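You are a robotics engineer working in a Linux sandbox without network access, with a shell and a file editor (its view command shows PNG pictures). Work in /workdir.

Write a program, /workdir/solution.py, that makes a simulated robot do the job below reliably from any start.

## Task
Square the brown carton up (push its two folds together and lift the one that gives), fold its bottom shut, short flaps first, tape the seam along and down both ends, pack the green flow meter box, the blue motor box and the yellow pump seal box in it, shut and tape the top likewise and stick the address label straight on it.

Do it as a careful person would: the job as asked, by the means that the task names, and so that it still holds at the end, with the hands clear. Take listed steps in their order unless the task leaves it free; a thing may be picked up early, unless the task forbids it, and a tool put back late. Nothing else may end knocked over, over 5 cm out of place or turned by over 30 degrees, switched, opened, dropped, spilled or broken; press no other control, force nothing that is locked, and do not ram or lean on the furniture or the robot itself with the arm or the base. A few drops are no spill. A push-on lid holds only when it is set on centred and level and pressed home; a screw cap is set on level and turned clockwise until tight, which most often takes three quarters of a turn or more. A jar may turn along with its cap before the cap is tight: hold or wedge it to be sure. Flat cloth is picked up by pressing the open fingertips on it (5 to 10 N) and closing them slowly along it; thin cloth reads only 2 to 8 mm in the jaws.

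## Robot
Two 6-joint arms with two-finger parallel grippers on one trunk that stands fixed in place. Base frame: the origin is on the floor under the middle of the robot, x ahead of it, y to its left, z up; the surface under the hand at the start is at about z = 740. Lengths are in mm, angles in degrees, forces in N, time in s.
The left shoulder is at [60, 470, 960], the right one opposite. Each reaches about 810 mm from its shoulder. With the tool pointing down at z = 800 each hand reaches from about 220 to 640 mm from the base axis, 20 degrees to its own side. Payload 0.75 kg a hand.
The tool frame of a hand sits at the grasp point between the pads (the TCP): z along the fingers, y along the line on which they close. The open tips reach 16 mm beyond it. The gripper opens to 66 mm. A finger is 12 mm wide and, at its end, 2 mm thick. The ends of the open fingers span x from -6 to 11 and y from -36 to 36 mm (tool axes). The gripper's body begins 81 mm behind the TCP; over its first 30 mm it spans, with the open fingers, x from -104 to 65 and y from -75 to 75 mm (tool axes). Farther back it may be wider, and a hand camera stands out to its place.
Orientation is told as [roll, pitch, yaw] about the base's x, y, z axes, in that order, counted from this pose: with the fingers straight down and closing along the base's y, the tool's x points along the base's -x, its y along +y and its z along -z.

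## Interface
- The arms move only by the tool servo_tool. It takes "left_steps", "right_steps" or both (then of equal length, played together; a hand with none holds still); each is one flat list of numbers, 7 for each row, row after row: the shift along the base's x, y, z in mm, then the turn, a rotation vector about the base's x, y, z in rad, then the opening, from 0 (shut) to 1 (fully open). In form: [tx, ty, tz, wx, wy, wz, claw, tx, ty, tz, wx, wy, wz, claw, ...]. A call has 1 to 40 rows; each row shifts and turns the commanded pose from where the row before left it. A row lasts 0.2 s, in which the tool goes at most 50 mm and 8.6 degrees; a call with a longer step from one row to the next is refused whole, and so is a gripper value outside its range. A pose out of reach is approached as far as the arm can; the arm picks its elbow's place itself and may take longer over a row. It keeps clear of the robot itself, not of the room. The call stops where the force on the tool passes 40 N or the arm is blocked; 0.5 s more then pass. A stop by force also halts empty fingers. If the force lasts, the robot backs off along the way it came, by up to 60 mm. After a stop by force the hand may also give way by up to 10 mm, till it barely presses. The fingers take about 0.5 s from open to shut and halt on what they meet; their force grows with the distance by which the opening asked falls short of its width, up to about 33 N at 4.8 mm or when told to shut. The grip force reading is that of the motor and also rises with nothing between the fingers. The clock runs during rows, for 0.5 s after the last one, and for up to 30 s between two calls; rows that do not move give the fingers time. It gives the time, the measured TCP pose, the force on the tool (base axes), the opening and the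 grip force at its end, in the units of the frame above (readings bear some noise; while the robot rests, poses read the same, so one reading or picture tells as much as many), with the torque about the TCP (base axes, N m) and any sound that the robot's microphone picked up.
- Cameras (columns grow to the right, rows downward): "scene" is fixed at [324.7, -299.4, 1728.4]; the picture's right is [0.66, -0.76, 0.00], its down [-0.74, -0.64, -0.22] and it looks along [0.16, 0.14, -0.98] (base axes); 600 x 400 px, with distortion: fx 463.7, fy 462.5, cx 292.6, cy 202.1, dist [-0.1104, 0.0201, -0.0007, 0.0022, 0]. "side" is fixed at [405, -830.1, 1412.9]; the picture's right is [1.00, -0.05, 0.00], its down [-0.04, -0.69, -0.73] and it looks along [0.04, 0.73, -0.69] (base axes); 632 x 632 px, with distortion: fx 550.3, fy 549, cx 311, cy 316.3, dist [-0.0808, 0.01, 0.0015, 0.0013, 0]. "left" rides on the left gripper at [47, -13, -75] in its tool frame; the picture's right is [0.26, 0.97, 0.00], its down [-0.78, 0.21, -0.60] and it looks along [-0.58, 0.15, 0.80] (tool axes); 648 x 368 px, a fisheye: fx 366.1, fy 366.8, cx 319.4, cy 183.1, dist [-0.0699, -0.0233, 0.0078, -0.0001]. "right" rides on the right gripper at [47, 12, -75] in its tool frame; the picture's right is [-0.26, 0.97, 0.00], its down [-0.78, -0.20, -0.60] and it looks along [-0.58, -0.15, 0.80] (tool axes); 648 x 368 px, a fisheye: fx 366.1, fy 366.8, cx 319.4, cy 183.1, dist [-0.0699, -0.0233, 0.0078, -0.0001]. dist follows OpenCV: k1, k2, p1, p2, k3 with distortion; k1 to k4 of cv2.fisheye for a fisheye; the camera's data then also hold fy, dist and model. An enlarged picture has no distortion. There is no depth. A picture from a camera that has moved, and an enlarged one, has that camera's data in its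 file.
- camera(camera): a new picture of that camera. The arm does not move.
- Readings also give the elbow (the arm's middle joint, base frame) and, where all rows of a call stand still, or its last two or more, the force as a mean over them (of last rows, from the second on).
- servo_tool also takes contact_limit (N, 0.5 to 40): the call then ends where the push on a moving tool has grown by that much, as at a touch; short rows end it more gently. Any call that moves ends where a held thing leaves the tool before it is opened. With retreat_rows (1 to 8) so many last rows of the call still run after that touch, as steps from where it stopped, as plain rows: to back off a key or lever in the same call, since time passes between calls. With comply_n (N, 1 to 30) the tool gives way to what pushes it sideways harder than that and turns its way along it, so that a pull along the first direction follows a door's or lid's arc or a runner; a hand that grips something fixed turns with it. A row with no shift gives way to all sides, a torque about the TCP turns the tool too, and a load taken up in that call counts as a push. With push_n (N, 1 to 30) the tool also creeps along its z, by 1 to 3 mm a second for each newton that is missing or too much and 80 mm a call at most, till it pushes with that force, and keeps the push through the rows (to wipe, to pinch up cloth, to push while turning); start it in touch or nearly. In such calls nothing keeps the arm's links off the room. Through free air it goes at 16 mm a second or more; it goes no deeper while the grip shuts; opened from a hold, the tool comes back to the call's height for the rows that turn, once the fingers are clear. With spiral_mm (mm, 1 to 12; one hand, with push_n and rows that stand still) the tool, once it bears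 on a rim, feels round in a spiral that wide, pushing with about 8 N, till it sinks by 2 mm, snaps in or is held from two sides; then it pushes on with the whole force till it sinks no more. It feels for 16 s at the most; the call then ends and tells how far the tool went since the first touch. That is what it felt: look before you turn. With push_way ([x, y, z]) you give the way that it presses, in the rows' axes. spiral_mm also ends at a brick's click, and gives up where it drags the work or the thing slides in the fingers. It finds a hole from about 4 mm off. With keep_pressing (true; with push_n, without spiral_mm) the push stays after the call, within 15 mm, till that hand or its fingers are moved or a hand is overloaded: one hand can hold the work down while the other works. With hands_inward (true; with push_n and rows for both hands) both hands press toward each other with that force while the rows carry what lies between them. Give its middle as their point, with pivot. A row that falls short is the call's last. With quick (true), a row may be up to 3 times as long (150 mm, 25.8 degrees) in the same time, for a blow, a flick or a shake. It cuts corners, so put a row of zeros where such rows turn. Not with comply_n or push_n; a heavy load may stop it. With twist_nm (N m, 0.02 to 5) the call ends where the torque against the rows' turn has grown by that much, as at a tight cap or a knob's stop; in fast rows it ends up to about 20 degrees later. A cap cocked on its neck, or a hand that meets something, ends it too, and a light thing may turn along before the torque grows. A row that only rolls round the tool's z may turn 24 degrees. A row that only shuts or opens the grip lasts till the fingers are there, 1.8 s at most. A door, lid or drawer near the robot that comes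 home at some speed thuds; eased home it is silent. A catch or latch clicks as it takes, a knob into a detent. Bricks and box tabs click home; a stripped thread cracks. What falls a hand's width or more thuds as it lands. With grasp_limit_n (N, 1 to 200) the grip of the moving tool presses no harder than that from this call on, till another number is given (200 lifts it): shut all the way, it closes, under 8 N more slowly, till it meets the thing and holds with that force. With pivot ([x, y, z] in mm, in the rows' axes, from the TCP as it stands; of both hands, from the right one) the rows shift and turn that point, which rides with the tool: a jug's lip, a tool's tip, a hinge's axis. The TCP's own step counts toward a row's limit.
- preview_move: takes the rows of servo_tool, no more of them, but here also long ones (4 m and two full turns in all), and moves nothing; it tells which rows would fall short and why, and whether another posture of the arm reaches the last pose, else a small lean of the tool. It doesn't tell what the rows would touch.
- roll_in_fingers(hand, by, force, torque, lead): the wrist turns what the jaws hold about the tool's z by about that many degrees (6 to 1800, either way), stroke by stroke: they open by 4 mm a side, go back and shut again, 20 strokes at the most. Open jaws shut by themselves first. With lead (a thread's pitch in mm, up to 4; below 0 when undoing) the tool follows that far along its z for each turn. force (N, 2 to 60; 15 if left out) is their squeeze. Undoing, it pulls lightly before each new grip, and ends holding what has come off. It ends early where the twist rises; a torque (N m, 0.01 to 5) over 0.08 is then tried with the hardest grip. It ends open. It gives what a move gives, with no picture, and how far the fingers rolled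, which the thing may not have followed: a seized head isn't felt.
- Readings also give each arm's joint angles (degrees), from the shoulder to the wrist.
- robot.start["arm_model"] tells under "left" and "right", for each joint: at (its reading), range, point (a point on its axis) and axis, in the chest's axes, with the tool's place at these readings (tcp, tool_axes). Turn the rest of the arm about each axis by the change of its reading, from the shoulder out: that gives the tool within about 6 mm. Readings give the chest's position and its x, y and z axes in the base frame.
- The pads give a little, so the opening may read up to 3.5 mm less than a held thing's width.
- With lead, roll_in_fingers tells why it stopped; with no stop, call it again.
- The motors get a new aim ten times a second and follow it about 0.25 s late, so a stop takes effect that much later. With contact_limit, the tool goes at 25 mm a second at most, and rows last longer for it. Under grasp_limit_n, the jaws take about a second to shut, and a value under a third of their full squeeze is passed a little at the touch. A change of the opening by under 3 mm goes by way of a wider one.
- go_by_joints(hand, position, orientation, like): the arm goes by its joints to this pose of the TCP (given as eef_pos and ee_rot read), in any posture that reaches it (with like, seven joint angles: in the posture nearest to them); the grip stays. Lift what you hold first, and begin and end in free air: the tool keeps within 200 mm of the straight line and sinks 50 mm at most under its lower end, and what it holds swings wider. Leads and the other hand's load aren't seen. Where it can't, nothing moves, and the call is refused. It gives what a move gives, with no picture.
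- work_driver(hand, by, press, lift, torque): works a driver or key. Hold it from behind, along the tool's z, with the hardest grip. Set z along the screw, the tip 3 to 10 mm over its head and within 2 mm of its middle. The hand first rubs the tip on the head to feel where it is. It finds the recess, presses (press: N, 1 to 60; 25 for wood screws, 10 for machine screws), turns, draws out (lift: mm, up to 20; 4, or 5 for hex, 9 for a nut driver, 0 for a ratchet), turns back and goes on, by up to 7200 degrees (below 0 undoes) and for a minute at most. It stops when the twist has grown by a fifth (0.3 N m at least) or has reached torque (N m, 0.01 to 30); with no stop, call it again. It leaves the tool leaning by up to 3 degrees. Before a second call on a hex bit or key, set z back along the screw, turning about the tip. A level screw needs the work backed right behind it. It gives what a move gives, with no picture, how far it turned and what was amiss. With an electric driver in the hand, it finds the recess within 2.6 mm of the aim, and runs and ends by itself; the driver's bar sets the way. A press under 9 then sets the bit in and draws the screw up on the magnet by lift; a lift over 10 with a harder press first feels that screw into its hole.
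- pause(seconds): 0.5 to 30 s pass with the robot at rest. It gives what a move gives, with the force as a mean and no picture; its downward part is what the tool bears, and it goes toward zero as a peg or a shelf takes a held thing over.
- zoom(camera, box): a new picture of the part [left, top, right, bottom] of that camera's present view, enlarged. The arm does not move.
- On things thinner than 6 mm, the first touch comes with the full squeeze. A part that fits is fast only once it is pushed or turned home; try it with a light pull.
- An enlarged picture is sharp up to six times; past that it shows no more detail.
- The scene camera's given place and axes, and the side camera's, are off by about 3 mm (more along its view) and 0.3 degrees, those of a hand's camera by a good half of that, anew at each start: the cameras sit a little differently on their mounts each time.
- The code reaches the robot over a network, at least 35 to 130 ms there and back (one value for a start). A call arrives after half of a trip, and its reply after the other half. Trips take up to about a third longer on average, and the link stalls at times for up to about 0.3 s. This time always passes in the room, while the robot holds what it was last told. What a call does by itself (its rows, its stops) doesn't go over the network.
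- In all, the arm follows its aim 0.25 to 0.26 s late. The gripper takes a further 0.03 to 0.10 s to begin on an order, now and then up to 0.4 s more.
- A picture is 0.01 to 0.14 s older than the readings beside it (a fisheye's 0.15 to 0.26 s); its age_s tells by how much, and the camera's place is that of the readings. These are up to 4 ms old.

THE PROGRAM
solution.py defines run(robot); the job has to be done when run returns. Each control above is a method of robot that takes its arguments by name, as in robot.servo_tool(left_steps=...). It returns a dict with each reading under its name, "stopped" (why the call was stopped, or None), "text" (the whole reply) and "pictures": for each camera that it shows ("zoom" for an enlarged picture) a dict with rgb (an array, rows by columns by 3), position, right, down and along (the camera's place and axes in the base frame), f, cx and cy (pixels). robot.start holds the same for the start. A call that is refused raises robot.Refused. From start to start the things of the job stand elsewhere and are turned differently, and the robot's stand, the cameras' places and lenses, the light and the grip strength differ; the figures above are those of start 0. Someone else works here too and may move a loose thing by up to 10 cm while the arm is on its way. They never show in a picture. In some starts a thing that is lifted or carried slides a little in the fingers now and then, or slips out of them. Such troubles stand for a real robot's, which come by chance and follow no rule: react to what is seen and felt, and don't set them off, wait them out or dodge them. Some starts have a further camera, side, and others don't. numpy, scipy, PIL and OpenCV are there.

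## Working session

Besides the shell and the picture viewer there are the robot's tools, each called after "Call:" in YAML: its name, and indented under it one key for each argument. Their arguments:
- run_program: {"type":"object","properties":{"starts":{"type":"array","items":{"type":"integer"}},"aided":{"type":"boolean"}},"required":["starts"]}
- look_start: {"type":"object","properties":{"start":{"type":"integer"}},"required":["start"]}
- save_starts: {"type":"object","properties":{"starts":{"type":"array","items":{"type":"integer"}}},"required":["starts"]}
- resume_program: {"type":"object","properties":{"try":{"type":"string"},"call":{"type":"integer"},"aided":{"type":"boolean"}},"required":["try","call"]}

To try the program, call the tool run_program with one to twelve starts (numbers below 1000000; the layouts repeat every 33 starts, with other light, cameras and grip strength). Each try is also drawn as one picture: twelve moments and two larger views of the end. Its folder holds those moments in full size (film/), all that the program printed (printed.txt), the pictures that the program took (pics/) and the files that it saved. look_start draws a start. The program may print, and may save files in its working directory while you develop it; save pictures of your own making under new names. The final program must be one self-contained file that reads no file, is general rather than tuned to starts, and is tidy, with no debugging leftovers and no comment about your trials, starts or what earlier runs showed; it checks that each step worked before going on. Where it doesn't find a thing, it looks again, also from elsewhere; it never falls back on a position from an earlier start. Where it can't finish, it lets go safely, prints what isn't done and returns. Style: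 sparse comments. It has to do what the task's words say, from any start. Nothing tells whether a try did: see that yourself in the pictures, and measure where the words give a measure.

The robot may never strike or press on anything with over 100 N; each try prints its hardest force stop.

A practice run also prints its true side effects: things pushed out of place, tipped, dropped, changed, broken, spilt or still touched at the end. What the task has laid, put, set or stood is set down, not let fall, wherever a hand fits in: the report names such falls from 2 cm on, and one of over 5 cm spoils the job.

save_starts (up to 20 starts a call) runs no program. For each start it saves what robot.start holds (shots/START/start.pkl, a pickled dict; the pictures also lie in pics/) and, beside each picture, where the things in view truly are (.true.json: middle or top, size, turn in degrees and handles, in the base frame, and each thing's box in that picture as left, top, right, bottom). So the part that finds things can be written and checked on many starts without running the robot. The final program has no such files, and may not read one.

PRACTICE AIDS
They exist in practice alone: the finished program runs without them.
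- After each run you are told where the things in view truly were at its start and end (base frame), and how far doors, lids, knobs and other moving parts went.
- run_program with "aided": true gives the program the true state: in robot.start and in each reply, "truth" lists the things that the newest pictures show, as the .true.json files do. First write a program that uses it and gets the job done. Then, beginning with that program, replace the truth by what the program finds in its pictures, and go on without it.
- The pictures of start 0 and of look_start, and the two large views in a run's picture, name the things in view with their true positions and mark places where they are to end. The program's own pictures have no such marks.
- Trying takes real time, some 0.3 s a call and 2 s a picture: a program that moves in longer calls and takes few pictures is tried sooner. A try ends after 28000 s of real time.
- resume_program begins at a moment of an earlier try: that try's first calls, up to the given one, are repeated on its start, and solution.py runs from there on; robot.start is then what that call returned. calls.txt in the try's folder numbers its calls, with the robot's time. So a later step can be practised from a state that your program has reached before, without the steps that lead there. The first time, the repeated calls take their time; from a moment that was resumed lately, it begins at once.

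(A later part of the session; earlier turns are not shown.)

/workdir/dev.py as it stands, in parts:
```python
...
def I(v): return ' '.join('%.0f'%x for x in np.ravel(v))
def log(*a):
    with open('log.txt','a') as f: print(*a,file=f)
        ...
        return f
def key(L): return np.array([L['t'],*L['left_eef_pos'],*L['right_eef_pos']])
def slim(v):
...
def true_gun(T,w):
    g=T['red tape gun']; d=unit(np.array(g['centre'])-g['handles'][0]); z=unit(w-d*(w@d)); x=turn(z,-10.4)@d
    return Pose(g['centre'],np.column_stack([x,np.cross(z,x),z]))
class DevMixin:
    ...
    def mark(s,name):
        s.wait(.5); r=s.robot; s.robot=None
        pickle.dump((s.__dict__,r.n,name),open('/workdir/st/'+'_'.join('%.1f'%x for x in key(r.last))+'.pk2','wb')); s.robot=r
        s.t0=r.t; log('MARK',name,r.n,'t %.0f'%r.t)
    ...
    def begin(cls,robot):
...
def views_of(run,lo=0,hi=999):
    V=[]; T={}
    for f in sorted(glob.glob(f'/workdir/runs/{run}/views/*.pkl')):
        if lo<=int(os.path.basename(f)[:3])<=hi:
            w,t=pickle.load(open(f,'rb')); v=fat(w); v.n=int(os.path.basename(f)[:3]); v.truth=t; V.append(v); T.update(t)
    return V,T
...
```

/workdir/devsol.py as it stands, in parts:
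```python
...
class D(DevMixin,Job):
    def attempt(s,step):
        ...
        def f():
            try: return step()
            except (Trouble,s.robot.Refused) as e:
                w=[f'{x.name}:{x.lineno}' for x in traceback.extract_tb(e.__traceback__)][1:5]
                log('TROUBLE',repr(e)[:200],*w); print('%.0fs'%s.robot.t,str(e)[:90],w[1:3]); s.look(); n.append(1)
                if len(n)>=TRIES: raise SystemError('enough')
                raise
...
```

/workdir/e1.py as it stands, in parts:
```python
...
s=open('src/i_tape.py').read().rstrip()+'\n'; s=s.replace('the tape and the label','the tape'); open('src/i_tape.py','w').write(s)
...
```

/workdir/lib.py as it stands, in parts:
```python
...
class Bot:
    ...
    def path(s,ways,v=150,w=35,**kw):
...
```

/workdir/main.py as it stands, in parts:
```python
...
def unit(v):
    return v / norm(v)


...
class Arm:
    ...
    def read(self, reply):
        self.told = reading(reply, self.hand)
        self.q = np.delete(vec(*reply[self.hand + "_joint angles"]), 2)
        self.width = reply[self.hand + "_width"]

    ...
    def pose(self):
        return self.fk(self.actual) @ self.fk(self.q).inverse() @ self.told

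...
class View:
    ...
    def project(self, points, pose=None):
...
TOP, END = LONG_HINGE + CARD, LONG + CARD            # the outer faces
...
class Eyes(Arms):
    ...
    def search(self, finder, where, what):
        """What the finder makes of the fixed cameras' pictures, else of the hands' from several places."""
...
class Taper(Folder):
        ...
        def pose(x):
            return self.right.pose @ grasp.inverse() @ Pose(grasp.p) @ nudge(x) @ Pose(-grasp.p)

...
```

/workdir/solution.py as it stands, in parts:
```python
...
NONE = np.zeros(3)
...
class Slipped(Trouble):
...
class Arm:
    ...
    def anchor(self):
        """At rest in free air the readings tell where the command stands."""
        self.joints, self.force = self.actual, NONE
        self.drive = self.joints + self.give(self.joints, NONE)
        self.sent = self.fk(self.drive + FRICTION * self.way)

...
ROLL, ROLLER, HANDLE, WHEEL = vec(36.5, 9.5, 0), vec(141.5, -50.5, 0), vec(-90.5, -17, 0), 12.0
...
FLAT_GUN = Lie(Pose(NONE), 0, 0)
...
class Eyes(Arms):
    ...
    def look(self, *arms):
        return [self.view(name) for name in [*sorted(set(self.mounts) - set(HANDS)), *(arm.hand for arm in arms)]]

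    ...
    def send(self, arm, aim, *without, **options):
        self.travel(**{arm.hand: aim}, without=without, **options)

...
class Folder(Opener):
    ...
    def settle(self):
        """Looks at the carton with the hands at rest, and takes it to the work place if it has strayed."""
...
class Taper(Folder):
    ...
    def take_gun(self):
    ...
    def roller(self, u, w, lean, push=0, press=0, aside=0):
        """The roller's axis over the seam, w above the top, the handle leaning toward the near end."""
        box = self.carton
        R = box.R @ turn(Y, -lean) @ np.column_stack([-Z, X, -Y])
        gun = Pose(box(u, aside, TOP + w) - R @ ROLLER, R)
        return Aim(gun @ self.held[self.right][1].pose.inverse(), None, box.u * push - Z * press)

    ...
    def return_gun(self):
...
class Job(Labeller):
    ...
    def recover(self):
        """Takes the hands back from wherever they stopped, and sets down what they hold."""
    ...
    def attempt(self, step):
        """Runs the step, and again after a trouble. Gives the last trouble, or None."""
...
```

View /workdir/runs/091_start225/film.png

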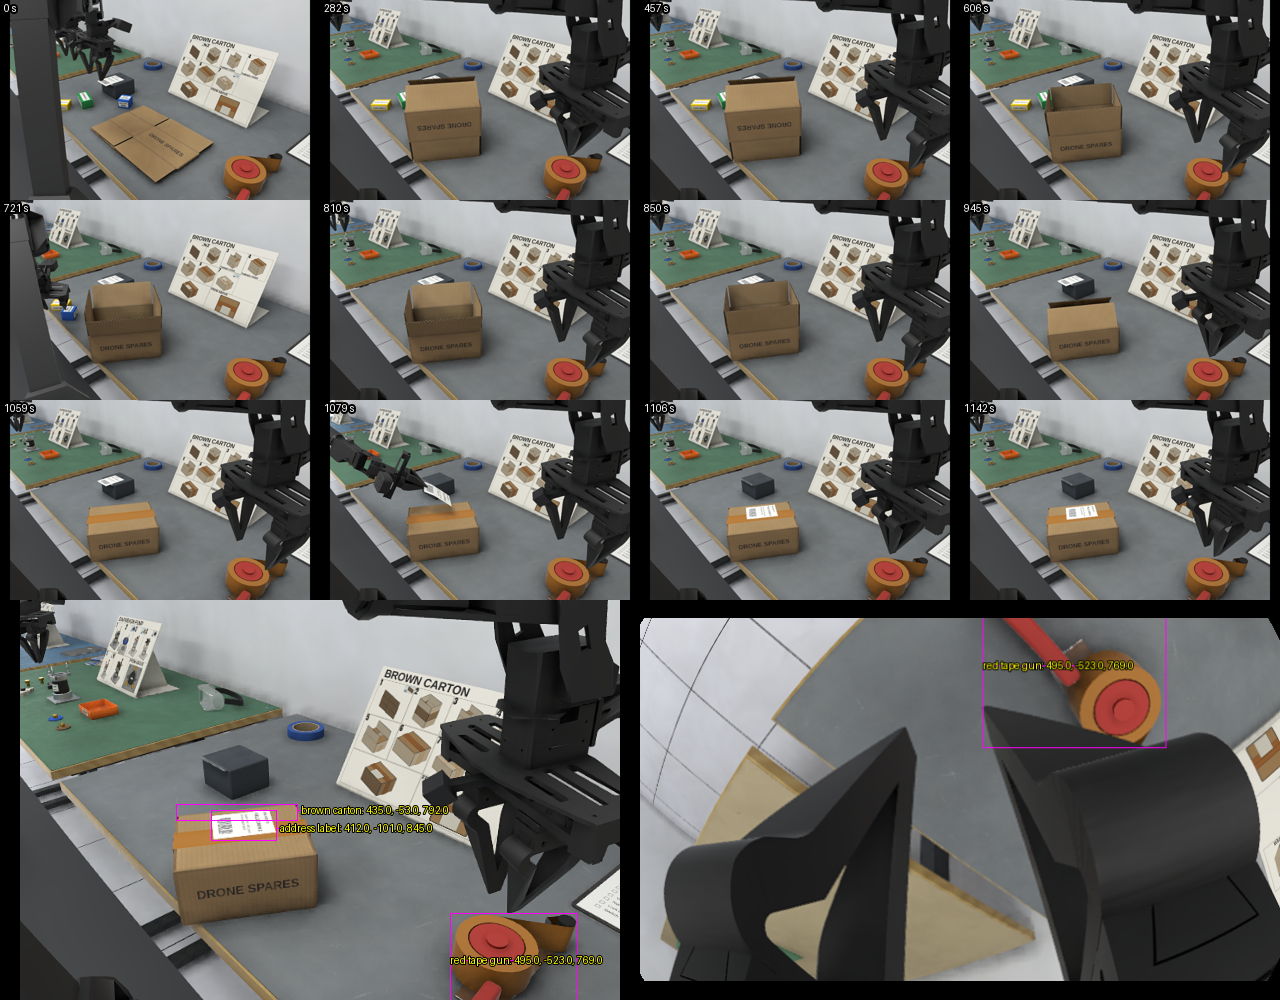

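```bash
cd /workdir; for s in 212 223 229 225; do echo "== $s"; grep -B3 -A3 -E 'STOP' runs/091_start$s/log.txt | sed -E 's/ [a-z]{2}=-?[0-9]+//g' | cut -c1-230; done; grep -n -A32 "MARK shut2" runs/091_start229/log.txt | sed -E 's/ [a-z]{2}=-?[0-9]+//g' | cut -c1-200 | tail -18
```

```text
== 212
#482 774s pick:1145 R 305 149 765 e -2 3 5 r0 w66 f20 | c 381 -136 792 y-32 t90 
#483 775s pick:1146 R 305 149 765 e -0 5 6 r1 w50 f14 | c 381 -136 792 y-32 t90 
#484 776s pick:1153 R 305 149 800 e -1 0 -1 r0 w50 f9 | c 381 -136 792 y-32 t90 
#485 779s put:1159 R 374 -168 980 e -62 310 21 r101 w0 f4 | c 381 -136 792 y-32 t90 STOP stopped in row 8 (right hand): the held thing left the tool; the commanded pose is now the measured one
#486 780s release:1167 R 312 142 1000 e -2 2 -2 r0 w61 f1 | c 381 -136 792 y-32 t90 
#487 780s carry:1185 R 310 144 999 e -1 1 7 r1 w61 f26 | c 381 -136 792 y-32 t90 
#488 786s carry:1189 R 318 -590 1044 e -2 3 4 r1 w61 f9 | C 425 -67 792 y-32 
== 223
#539 929s put_gun:1939 R 414 -547 824 e -1 -1 1 r1 w22 f3 | c 387 -128 792 y-28 t90 
#540 930s put_gun:1940 R 414 -547 789 e -1 2 2 r0 w22 f6 | c 387 -128 792 y-28 t90 
#541 932s put_gun:1941 R 414 -547 778 e 3 -1 2 r1 w22 f7 | c 387 -128 792 y-28 t90 
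#542 934s put_gun:1942 R 414 -547 764 e 3 -1 5 r1 w22 f4 F 0 0 -2 | c 387 -128 792 y-28 t90 STOP stopped in row 4 (right hand): the force on the tool changed by as much as was asked; the commanded pose now lies on the row's line, 
#543 935s release:1167 R 418 -549 770 e 2 -0 4 r0 w66 f7 | c 387 -128 792 y-28 t90 
#544 937s put_gun:1945 R 414 -547 854 e -0 -1 7 r0 w66 f7 | c 387 -128 792 y-28 t90 
#545 943s return_gun:2051 R 318 -590 1044 e -1 1 -2 r0 w66 f5 | C 425 -56 792 y-28 
== 229
#351 531s pick:1145 L 439 184 778 e -1 0 2 r0 w66 f5 | C 443 -55 792 y-32 
#352 533s pick:1146 L 439 184 778 e -1 0 1 r1 w49 f5 | C 443 -55 792 y-32 
#353 534s pick:1153 L 439 184 813 e -2 -0 0 r0 w40 f7 | C 443 -55 792 y-32 
#354 535s put:1159 L 329 148 813 e 92 28 -0 r29 w0 f8 | C 443 -55 792 y-32 STOP stopped in row 3 (left hand): the held thing left the tool; the commanded pose is now the measured one
#355 536s release:1167 L 422 176 813 e 1 1 1 r0 w66 f5 | C 443 -55 792 y-32 
#356 537s carry:1185 L 423 177 835 e 3 -2 12 r1 w66 f6 | C 443 -55 792 y-32 
#357 540s carry:1189 L 318 590 1044 e 1 -1 -1 r1 w66 f8 | C 443 -55 792 y-32 
--
#420 632s pick:1145 R 314 138 765 e 3 1 6 r0 w66 f17 | c 399 -124 792 y-32 t90 
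#421 634s pick:1146 R 314 138 765 e 4 2 6 r1 w51 f16 | c 399 -124 792 y-32 t90 
#422 635s pick:1153 R 314 138 800 e 3 -2 -3 r1 w51 f6 | c 399 -124 792 y-32 t90 
#423 637s put:1159 R 396 -162 980 e -38 246 -3 r67 w0 f4 | c 399 -124 792 y-32 t90 STOP stopped in row 9 (right hand): the held thing left the tool; the commanded pose is now the measured one
#424 638s release:1167 R 358 85 977 e -3 2 0 r1 w61 f6 | c 399 -124 792 y-32 t90 
#425 639s carry:1185 R 355 87 990 e -1 2 11 r1 w61 f21 | c 399 -124 792 y-32 t90 
#426 645s carry:1189 R 318 -590 1044 e -3 -0 1 r0 w61 f7 | C 443 -55 792 y-32 
== 225
#188 296s take_gun:1894 R 462 -538 764 e -0 2 1 r0 w66 f9 | c 399 -136 871 y147 t90 
#189 298s take_gun:1895 R 462 -538 764 e 1 -0 2 r0 w22 f7 | c 399 -136 871 y147 t90 
#190 300s take_gun:1900 R 462 -538 854 e -1 1 1 r1 w22 f12 | c 399 -136 871 y147 t90 
#191 303s start_strip:1966 R 526 -212 1140 e -19 -287 -111 r166 w0 f10 | c 399 -136 871 y147 t90 G 590 -432 -127 98 72 est 393 -96 107 82 72 STOP stopped in row 11 (right hand): the held thing left the tool; the commanded pose is 
TROUBLE Slipped('a thing slipped out of the fingers') tape:2043 lay_strip:79 lay_strip:1986 start_strip:1966
#194 304s release:1167 R 507 -499 1029 e -1 -0 15 r3 w40 f5 | c 399 -136 871 y147 t90 G 590 -432 -127 98 72 est 396 -99 129 87 72 
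#195 309s recover:2251 R 318 -590 1044 e -1 -1 10 r2 w40 f6 | c 399 -136 871 y147 t90 
400-  see_gun True -6 c 396 -130 792 y-29 t90 G 153 3 17 11 -1 est 151 4 19 11 -1
401-#556 848s start_strip:1973 R 517 -195 973 e 1 1 -3 r1 w22 f14 | c 396 -130 792 y-29 t90 G 137 -4 -60 10 1 est 136 -1 -57 10 1 
402-#557 849s start_strip:1973 R 517 -195 973 e -2 1 0 r0 w22 f15 | c 396 -130 792 y-29 t90 G 135 -1 -56 10 -1 est 134 1 -54 10 -0 
403-  rips [0, 0]
404-#558 852s roll:1956 R 502 -189 1024 e -7 5 -0 r5 w23 f13 F -4 2 0 | c 396 -130 792 y-29 t90 G 120 -1 -7 12 -1 est 101 -0 -3 6 -0  heard: rip, snap, rip
405-  rips [1, 1]
406-#559 855s lay_strip:1987 R 478 -173 1049 e -2 -0 1 r1 w22 f15 F -0 0 0 | c 396 -130 792 y-29 t90 G 101 -1 18 13 -0 est 98 -0 23 12 -0 
407-#560 856s roll:1956 R 472 -167 1039 e -1 -3 3 r1 w22 f11 F -1 0 -6 | c 396 -130 792 y-29 t90 G 98 -4 11 14 0 est 95 -0 15 13 -0  heard: snap, rip
408-#561 859s roll:1956 R 425 -141 1041 e -4 -4 1 r2 w22 f11 F -1 0 -7 | c 396 -130 792 y-29 t90 G 44 -7 10 14 1 est 40 -5 13 14 0  heard: rip, rip
409-#562 863s lay_strip:1991 L 426 -73 877 e -5 -1 -1 r0 w20 f17 | c 396 -130 792 y-29 t90 G 42 -8 10 14 1 est 40 -5 13 14 0 
410-#563 864s lay_strip:1993 L 426 -73 862 e -0 2 3 r1 w20 f21 F 0 0 -12 | c 396 -130 792 y-29 t90 G 44 -9 10 15 1 est 40 -5 13 14 0 
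411-#565 874s roll:1956 R 240 -36 1019 e -7 -2 -4 r4 w23 f8 F -1 1 -7 | c 396 -130 792 y-29 t90 G -88 -5 11 43 -0 est -107 -4 3 37 -1  heard: rip
412-#566 878s lay_strip:1995 R 175 -4 961 e 1 -4 3 r1 w22 f1 F 0 0 -1 | c 396 -130 792 y-29 t90 G -121 -4 -17 54 0 est -124 -4 -15 55 -0 
413-  rips [0, 10]
414-#567 880s roll:1956 R 182 -3 926 e 2 -6 6 r3 w24 f7 F 4 -2 -1 | c 396 -130 792 y-29 t90 G -120 -6 -55 51 2 est -110 -1 -40 58 1  heard: rip, snap, rip
415-  rips [1, 1]
416-#568 882s lay_strip:2001 R 180 -6 967 e 1 -2 5 r1 w24 f10 | c 396 -130 792 y-29 t90 G -154 -6 -37 40 1 est -140 -0 -23 46 -0 
417-#569 883s lay_strip:2001 R 162 3 979 e 1 -2 5 r1 w24 f12 | c 396 -130 792 y-29 t90 G -174 -6 -24 40 1 est -160 -1 -11 46 -0 
```

```bash
cd /workdir; cat src/b_arms.py
```

```text
# ---------------------------------------------------------------- the arms

UPPER, ELBOW_SET, FORE, HAND, TIP, JAW = 305.9, 11.31, 300.0, 199.7, 16.0, 66.0
REACH = 599.0
LIMITS = vec([-172, -101, 6, -172, -102, -172], [172, 68, 174, 172, 123, 172])
STIFFNESS = vec(70, 250, 180, 28, 45, 6.5) * np.pi / 180     # N m per degree
FRICTION = vec(0.27, 0.66, 0.5, 0.22, 0.15, 0.36)            # degrees by which a joint trails
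SAG = vec(0, 3.3, 1.3, 5.3, 3.5, 0)                          # degrees per metre of lever
REST = vec(-25, -18, 112, 0, 80, 0)
BODY = [frustum((-22, 28, -76, 76, -78), (-22, 28, -76, 76, -110), (3, 8, 2)),
        frustum((28, 62, -28, 28, -74), (28, 62, -28, 28, -96), (2, 3, 2)),
        frustum((-107, -54, -27, 27, -93), (-117, -30, -27, 27, -116), (4, 3, 2)),
        frustum((-100, -30, -27, 27, -126), (-80, -30, -27, 27, -136), (3, 3, 2)),
        frustum((-35, 35, -35, 35, -110), (-35, 35, -35, 35, -225), (3, 3, 5))]

Aim = namedtuple("Aim", "pose width force", defaults=(None, NONE))


def tips(point, R, width=None, force=NONE):
    return Aim(Pose(point - TIP * R[:, 2], R), width, force)


def series(steps):
    return {hand: [step[hand] for step in steps] for hand in steps[0]}


def fingers(width):
    w = width / 2
    one = frustum((-6, 6, w, w + 2, TIP), (-28, 28, w, w + 30, -56), (3, 2, 7))
    return [one, one * (1, -1, 1)]


def reading(reply, hand):
    roll, pitch, yaw = reply[hand + "_ee_rot"]
    return Pose(reply[hand + "_eef_pos"], turn(Z, yaw) @ turn(Y, pitch) @ turn(X, roll) @ down(0))


class Arm:
    """One arm. Its true joint angles differ from the read ones by a bias and a flex, both found from pictures."""

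    def __init__(self, hand, reply):
        self.hand, self.side = hand, 1 if hand == "right" else -1
        self.shoulder = vec(*reply["arm_model"][hand]["point"][1]) + reply["chest position"]
        self.error, self.way = np.zeros(10), np.zeros(6)
        self.take_up()
        self.read(reply)
        self.lens = self.told.inverse() @ camera_pose(reply["pictures"][hand])
        self.opening = self.width
        self.anchor()

    def take_up(self, points=np.zeros((0, 3)), weight=0.0, nose=NONE):
        """Notes what the hand holds: points through it, its weight, and the point with which it presses."""
        self.carried, self.weight, self.nose = points, weight, nose

    def read(self, reply):
        self.told = reading(reply, self.hand)
        self.q = np.delete(vec(*reply[self.hand + "_joint angles"]), 2)
        self.width = reply[self.hand + "_width"]

    def chain(self, q):
        """The tool's pose, and a point and the axis of each joint."""
        waist = turn(Z, self.side * q[0])
        elbow = self.shoulder + waist @ (sin(q[1] + ELBOW_SET), 0, cos(q[1] + ELBOW_SET)) * UPPER
        fore = waist @ turn(Y, q[1] + q[2]) @ turn(Z, self.side * q[3])
        wrist = elbow + fore[:, 2] * FORE
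        R = fore @ turn(Y, q[4]) @ turn(Z, self.side * q[5])
        return (Pose(wrist + R[:, 2] * HAND, R), vec(self.shoulder, self.shoulder, elbow, wrist, wrist, wrist),
                vec(Z * self.side, waist[:, 1], waist[:, 1], fore[:, 2] * self.side, fore[:, 1], R[:, 2] * self.side))

    def fk(self, q):
        return self.chain(q)[0]

    def stretch(self, pose):
        return norm(pose(0, 0, -HAND) - self.shoulder)

    def ik(self, pose, bend=1):
        """Joint angles with the wrist bent the given way, or None."""
        w = pose(0, 0, -HAND) - self.shoulder
        d = norm(w)
        if not 150 < d < REACH + 3:
            return None
        lift = 90 - np.degrees(np.arcsin(w[2] / d))
        upper = lift - np.degrees(np.arccos((UPPER ** 2 + d * d - FORE ** 2) / (2 * UPPER * d))) - ELBOW_SET
        fore = lift + np.degrees(np.arccos((FORE ** 2 + d * d - UPPER ** 2) / (2 * FORE * d)))
        M = (turn(Z, heading(w)) @ turn(Y, fore)).T @ pose.R
        q = vec(self.side * heading(w), upper, fore - upper, self.side * heading(bend * M[:, 2]),
                bend * np.degrees(np.arccos(np.clip(M[2, 2], -1, 1))),
                self.side * heading(bend * M[2] * (-1, 1, 1)))
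        return q if self.slack(q) > 0 else None

    def slack(self, q):
        """How far the joints are from their ends and the wrist from straight."""
        read = q - self.error[:6]
        return min((read - LIMITS[0]).min(), (LIMITS[1] - read).min(), read[4] * np.sign(q[4]) - 5)

    def lean(self, pose, limit=REACH - 6):
        """The pose, tilted away from the shoulder as far as the reach needs."""
        axis = np.cross(pose.p - self.shoulder, Z)
        for angle in range(0, 70, 2):
            leaning = Pose(pose.p, turn(axis, angle) @ pose.R)
            if self.stretch(leaning) < limit:
                break
        return leaning

    def levers(self, q):
        pose, points, axis = self.chain(q)
        elbow, wrist, hand = points[2], points[3], pose(0, 0, 90 - HAND)
        masses = vec(hand, (elbow + wrist + hand) / 3, (wrist + hand) / 2, hand, hand, hand)
        return (np.cross(masses - points, -Z) * axis).sum(1) / 1000

    def bias(self, levers, error=None):
        error = self.error if error is None else error
        return error[:6] + np.r_[0, error[6:10], 0] * (levers - (0, 0.3, 0.2, 0, 0, 0))

    @property
    def actual(self):
        return self.q + self.bias(self.levers(self.q))

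    @property
    def pose(self):
        return self.fk(self.actual) @ self.fk(self.q).inverse() @ self.told

    @property
    def tip(self):
        return self.pose(0, 0, TIP)

    def cloud(self, width=None):
        return np.vstack(BODY + fingers(self.opening if width is None else width) + [self.carried])

    def give(self, q, force):
        """How far the joints' commands lie from q while the tool is there and exerts the force, friction aside."""
        (pose, points, axis), levers = self.chain(q), self.levers(q)
        moment = np.cross(pose(*self.nose) - points, force) + np.cross(pose(*self.nose / 3) - points, Z * self.weight)
        torque = (moment * axis).sum(1) / 1000
        return torque / STIFFNESS - SAG * levers - self.bias(levers)

    def anchor(self):
        """At rest in free air the readings tell where the command stands."""
        self.joints, self.force = self.actual, NONE
        self.drive = self.joints + self.give(self.joints, NONE)
        self.sent = self.fk(self.drive + FRICTION * self.way)

    def command(self, q, force):
        drive = q + self.give(q, force)
        self.way = np.clip(self.way + (drive - self.drive) / 0.08, -1, 1)
        self.joints, self.force, self.drive = q, force, drive
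        return self.fk(drive + FRICTION * self.way)

    @property
    def goal(self):
        return self.fk(self.joints)


class Arms:
    def __init__(self, robot):
        self.robot = robot
        self.left, self.right = (Arm(hand, robot.start) for hand in HANDS)
        self.both = (self.left, self.right)
        self.heard = ""

    def take(self, reply):
        for arm in self.both:
            arm.read(reply)
        self.heard += " ".join(re.findall(r"heard.*", reply["text"]))
        return reply

    def wait(self, seconds):
        self.take(self.robot.pause(seconds=seconds))

    def play(self, tracks, **options):
        """Runs lists of (joints, width, force), an entry to a row. False if the call was stopped."""
        poses = {arm: [arm.sent] + [arm.command(q, force) for q, _, force in track] for arm, track in tracks.items()}
        rows = {arm: [] for arm in tracks}
        for i in range(len(next(iter(tracks.values())))):
            steps = {arm: (P[i + 1].p - P[i].p, between(P[i].R, P[i + 1].R)) for arm, P in poses.items()}
            n = int(max(max(norm(shift) / 49.5, norm(angle) / 8.5) for shift, angle in steps.values())) + 1
            for arm, (shift, angle) in steps.items():
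                rows[arm] += [np.r_[shift / n, np.radians(angle) / n, np.clip(tracks[arm][i][1] / JAW, 0, 1)]] * n
        for first in range(0, len(next(iter(rows.values()))), 40):
            steps = {arm.hand + "_steps": np.ravel(r[first:first + 40]).tolist() for arm, r in rows.items()}
            stopped = self.take(self.robot.servo_tool(**steps, **options))["stopped"]
            if stopped:
                found = re.search(r"row (\d+)", stopped)
                for arm, r in rows.items():
                    self.halted(arm, r[:first + (int(found[1]) if found else 1)], "row's line" in stopped)
                if "left the tool" in stopped:
                    raise Slipped("a thing slipped out of the fingers")
                if "as was asked" not in stopped:
                    raise Trouble("the %s" % stopped.split(";")[0].replace("stopped", "arm stopped", 1))
                return False
        for arm in tracks:
            arm.sent, arm.opening = poses[arm][-1], tracks[arm][-1][1]
        return True

    @staticmethod
    def halted(arm, rows, on_line):
        sent = arm.sent
        for row in rows:
            sent = Pose(sent.p + row[:3], spin(np.degrees(row[3:6])) @ sent.R)
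        line = rows[-1][:3]
        arm.anchor()
        arm.opening = rows[-1][6] * JAW
        arm.sent = sent + line * ((arm.told.p - sent.p) @ line) / (line @ line + 1e-9) if on_line else arm.told

    def move(self, left=None, right=None, speed=120, rate=36, **options):
        """Takes each hand along straight lines through its aims. Lists for two hands are played together."""
        ways = {arm: way if isinstance(way, list) else [way] for arm, way in zip(self.both, (left, right)) if way}
        last = {arm: Aim(arm.goal, arm.opening, arm.force) for arm in ways}
        tracks = {arm: [] for arm in ways}
        for i in range(max(map(len, ways.values()))):
            aims = {arm: way[min(i, len(way) - 1)] for arm, way in ways.items()}
            n = int(max(max(norm(a.pose.p - last[arm].pose.p) / speed, norm(a.force - last[arm].force) / 25,
                            norm(between(last[arm].pose.R, a.pose.R)) / rate) for arm, a in aims.items()) * 5) + 1
            for arm, aim in aims.items():
                was = last[arm]
                last[arm] = aim = aim._replace(width=was.width if aim.width is None else aim.width)
                for t in np.arange(1, n + 1) / n:
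                    q = arm.ik(arm.lean(was.pose.toward(aim.pose, t), REACH), np.sign(arm.joints[4]))
                    if q is None or np.abs(q - (tracks[arm][-1][0] if tracks[arm] else arm.joints)).max() > 60:
                        raise Trouble("the %s hand cannot reach %s" % (arm.hand, aim.pose.p.round()))
                    tracks[arm].append((q, aim.width, was.force + (aim.force - was.force) * t))
        return self.play(tracks, **options)

    def go(self, arm, way, **options):
        return self.move(**{arm.hand: way}, **options)

    def glide(self, left=None, right=None, within=None, **options):
        """A move that ends in free air; with a tolerance, what is left of the error is taken out."""
        ways = {arm: way for arm, way in zip(self.both, (left, right)) if way}
        for _ in range(3):
            self.move(**{arm.hand: way for arm, way in ways.items()}, **options)
            goals = {arm: arm.goal for arm in ways}
            for arm in ways:
                arm.anchor()
            ways = {arm: Aim(g) for arm, g in goals.items() if within and norm(g.p - arm.pose.p) > within}
            if not ways:
                break

    def fly(self, arm, way, **options):
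        self.glide(**{arm.hand: way}, **options)

    def sweep(self, routes, speed=210, rate=38):
        """Takes arms through lists of joint angles, in free air."""
        tracks = {arm: [] for arm in routes}
        for arm, route in routes.items():
            for q0, q1 in zip([arm.joints] + route, route):
                P = [arm.fk(q) for q in np.linspace(q0, q1, 6)]
                n = int(25 * max(max(norm(b.p - a.p) / speed, norm(between(a.R, b.R)) / rate)
                                 for a, b in zip(P, P[1:]))) + 1
                tracks[arm] += [(q, arm.opening, NONE) for q in np.linspace(q0, q1, n + 1)[1:]]
        n = max(map(len, tracks.values())) + 1
        self.play({arm: track + track[-1:] * (n - len(track)) for arm, track in tracks.items()})
        for arm in routes:
            arm.anchor()

    def grip(self, arm, width):
        self.play({arm: [(arm.joints, width, arm.force)] * 2})
        return arm.width
```

```bash
cd /workdir; cat > t41.py <<'E'
from dev import *
# rectified far wall | top | near wall, from the last fixed views of each run
rows=[]
for d in sorted(glob.glob(f'/workdir/runs/{sys.argv[1]}_start*')):
    run=os.path.basename(d); L=open(d+'/log.txt').read()
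    n=int(re.search(r'MARK %s (\d+)'%(sys.argv[2] if len(sys.argv)>2 else 'tape2'),L)[1])
    V,T=views_of(run,n-2,n+0); V=[v for v in V if v.name in('scene','side')]
    C=V[-1].est['carton']; k=1.6
    def rect(P,normal):
        best=max(V,key=lambda v:unit(v.pose.p-P[P.shape[0]//2,P.shape[1]//2])@normal)
        c=unit(best.pose.p-P[P.shape[0]//2,P.shape[1]//2])@normal
        uv=best.project(P).astype(np.float32); im=cv2.remap(best.data['rgb'][:,:,::-1].copy(),uv[...,0],uv[...,1],cv2.INTER_CUBIC)
        return im if c>.08 else im*0
    vs=np.arange(-45,45,1/k)[:,None,None]; zs=np.arange(0,110,1/k)[None,:,None]; us=np.arange(-END,END,1/k)[None,:,None]
    far=rect(C(END,0,TOP)+C.v*vs-Z*zs,C.u); near=rect(C(-END,0,TOP)+C.v*vs-Z*zs[:,::-1],-C.u); top=rect(C(0,0,TOP)+C.v*vs+C.u*us,Z)
    im=np.hstack([near,top,far]); R=re.findall(r'rips (.*)',L)
    cv2.putText(im,run[9:]+' '+''.join(R[-3:]).replace(' ',''),(180,14),0,.45,(255,255,255),1); rows.append(im[:,:690])
h=(len(rows)+1)//2; rows+= [rows[0]*0]*(2*h-len(rows))
cv2.imwrite('v/s.png',np.hstack([np.vstack(rows[:h]),np.vstack(rows[h:])]))
E
./py t41.py 091
```

```text
(no output)
```

View /workdir/v/s.png

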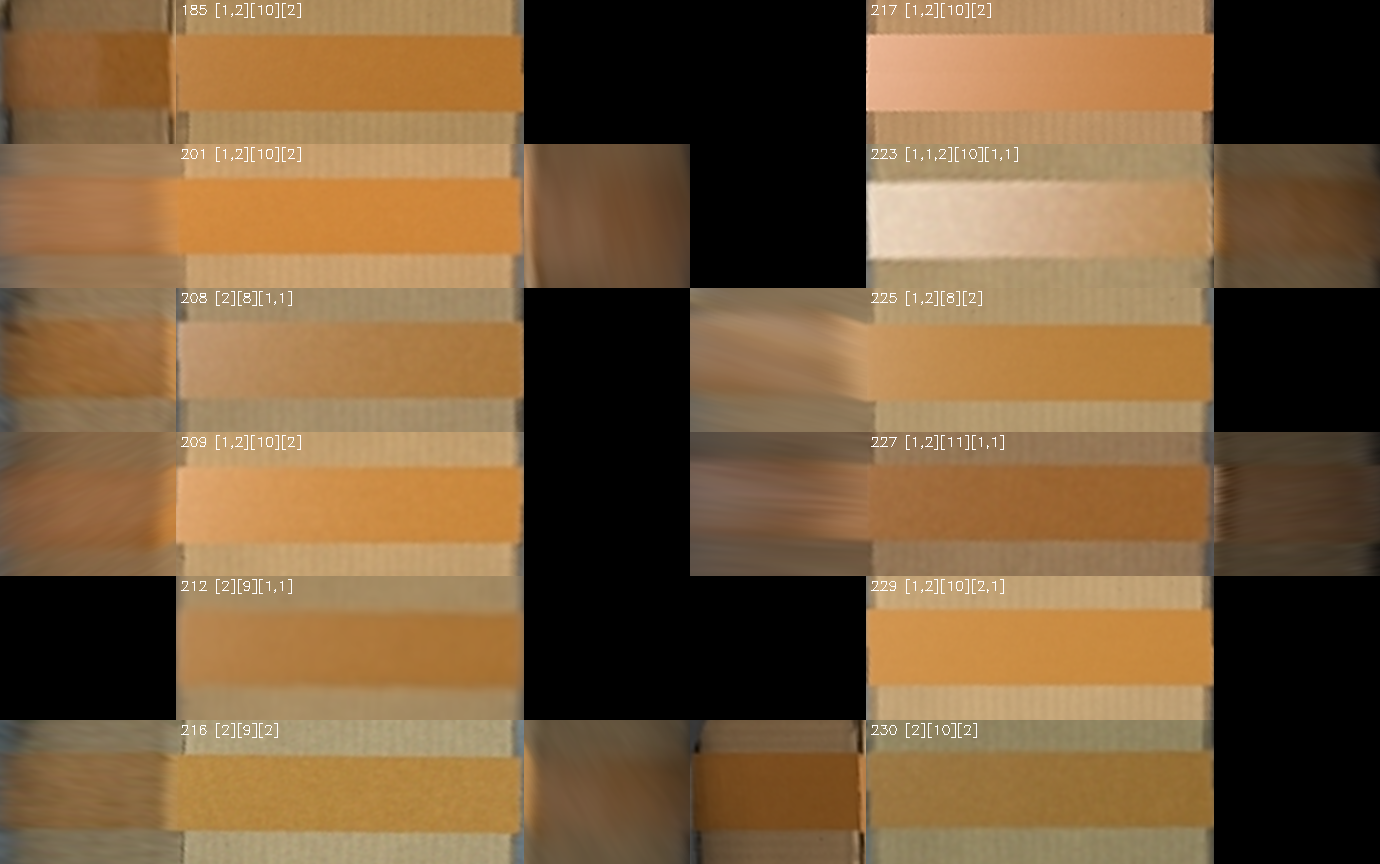

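```bash
cd /workdir
cat > drop.py <<'E'
import sys; sys.path.insert(0,'/workdir')
from dev import *
class D(DevMixin,Job):
    drop=None
    def play(s,tracks,**o):
        a=s.right
        if s.drop is not None and a in tracks and len(tracks[a])>8:
            t=tracks[a]; k=int(s.drop*(len(t)-4)); s.drop=None
            t=t[:k]+[(q,45,f) for q,_,f in t[k:k+3]]+[(t[k+2][0],45,NONE)]*2+[(t[k+2][0],0,NONE)]*3
            super().play({a:t}); a.anchor(); raise Slipped('test')
        return super().play(tracks,**o)
    def gtruth(s):
        s.look(); g=s.robot.fresh.get('red tape gun')
        return g and f"{I(g['centre'])} y{g['yaw']:.0f} t{g['tilt']:.0f} h {I(g['handles'][0]) if g.get('handles') else ''}"
    def lay_gun(s,pose,lie=FLAT_GUN):
        super().lay_gun(pose,lie); g=s.robot.fresh.get('red tape gun')
        log('  gun',sys._getframe(1).f_code.co_name,I([*pose.p[:2],pose.yaw]),lie.tip,'|',g and I([*g['centre'],g['yaw'],g['tilt']]))
def run(robot):
    s,name=D.begin(robot)
    if not name:
        for f in (s.survey,s.square_up,s.stand_up):
            if s.attempt(f): print('no start'); return
        s.settle(); s.mark('stand')
    rng=np.random.default_rng(int(abs(robot.start['left_eef_pos'][0])*10)+int(open('/workdir/seed.txt').read()))
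    for i in range(4):
        s.t0=s.robot.t; s.take_gun(); when=rng.uniform(0.02,.8); s.drop=when
        try: s.send(s.right,s.roller(END+WHEEL+35,30,13),speed=170)
        except Slipped: pass
        at=I(s.right.pose.p)
        try: s.recover()
        except Exception as e: log('TROUBLE',repr(e))
        s.mark('drop'); land=s.gtruth(); t0=s.robot.t
        def f():
            try: s.return_gun()
            except Exception as e:
                log('TROUBLE',repr(e)[:200],*[f'{x.name}:{x.lineno}' for x in traceback.extract_tb(e.__traceback__)][1:5]); raise
        bad=None
        for _ in range(2):
            try: f(); bad=None; break
            except Exception as e:
                bad=e
                with contextlib.suppress(Exception): s.recover()
        line=f'DROP {when:.2f} at {at} -> {land} => {str(bad)[:50] if bad else "ok"} {s.robot.t-t0:.0f}s {s.gtruth()}'; log(line)
        if bad: return
        s.settle()
E
echo 0 > seed.txt; cp drop.py solution.py
```

```text
(no output)
```

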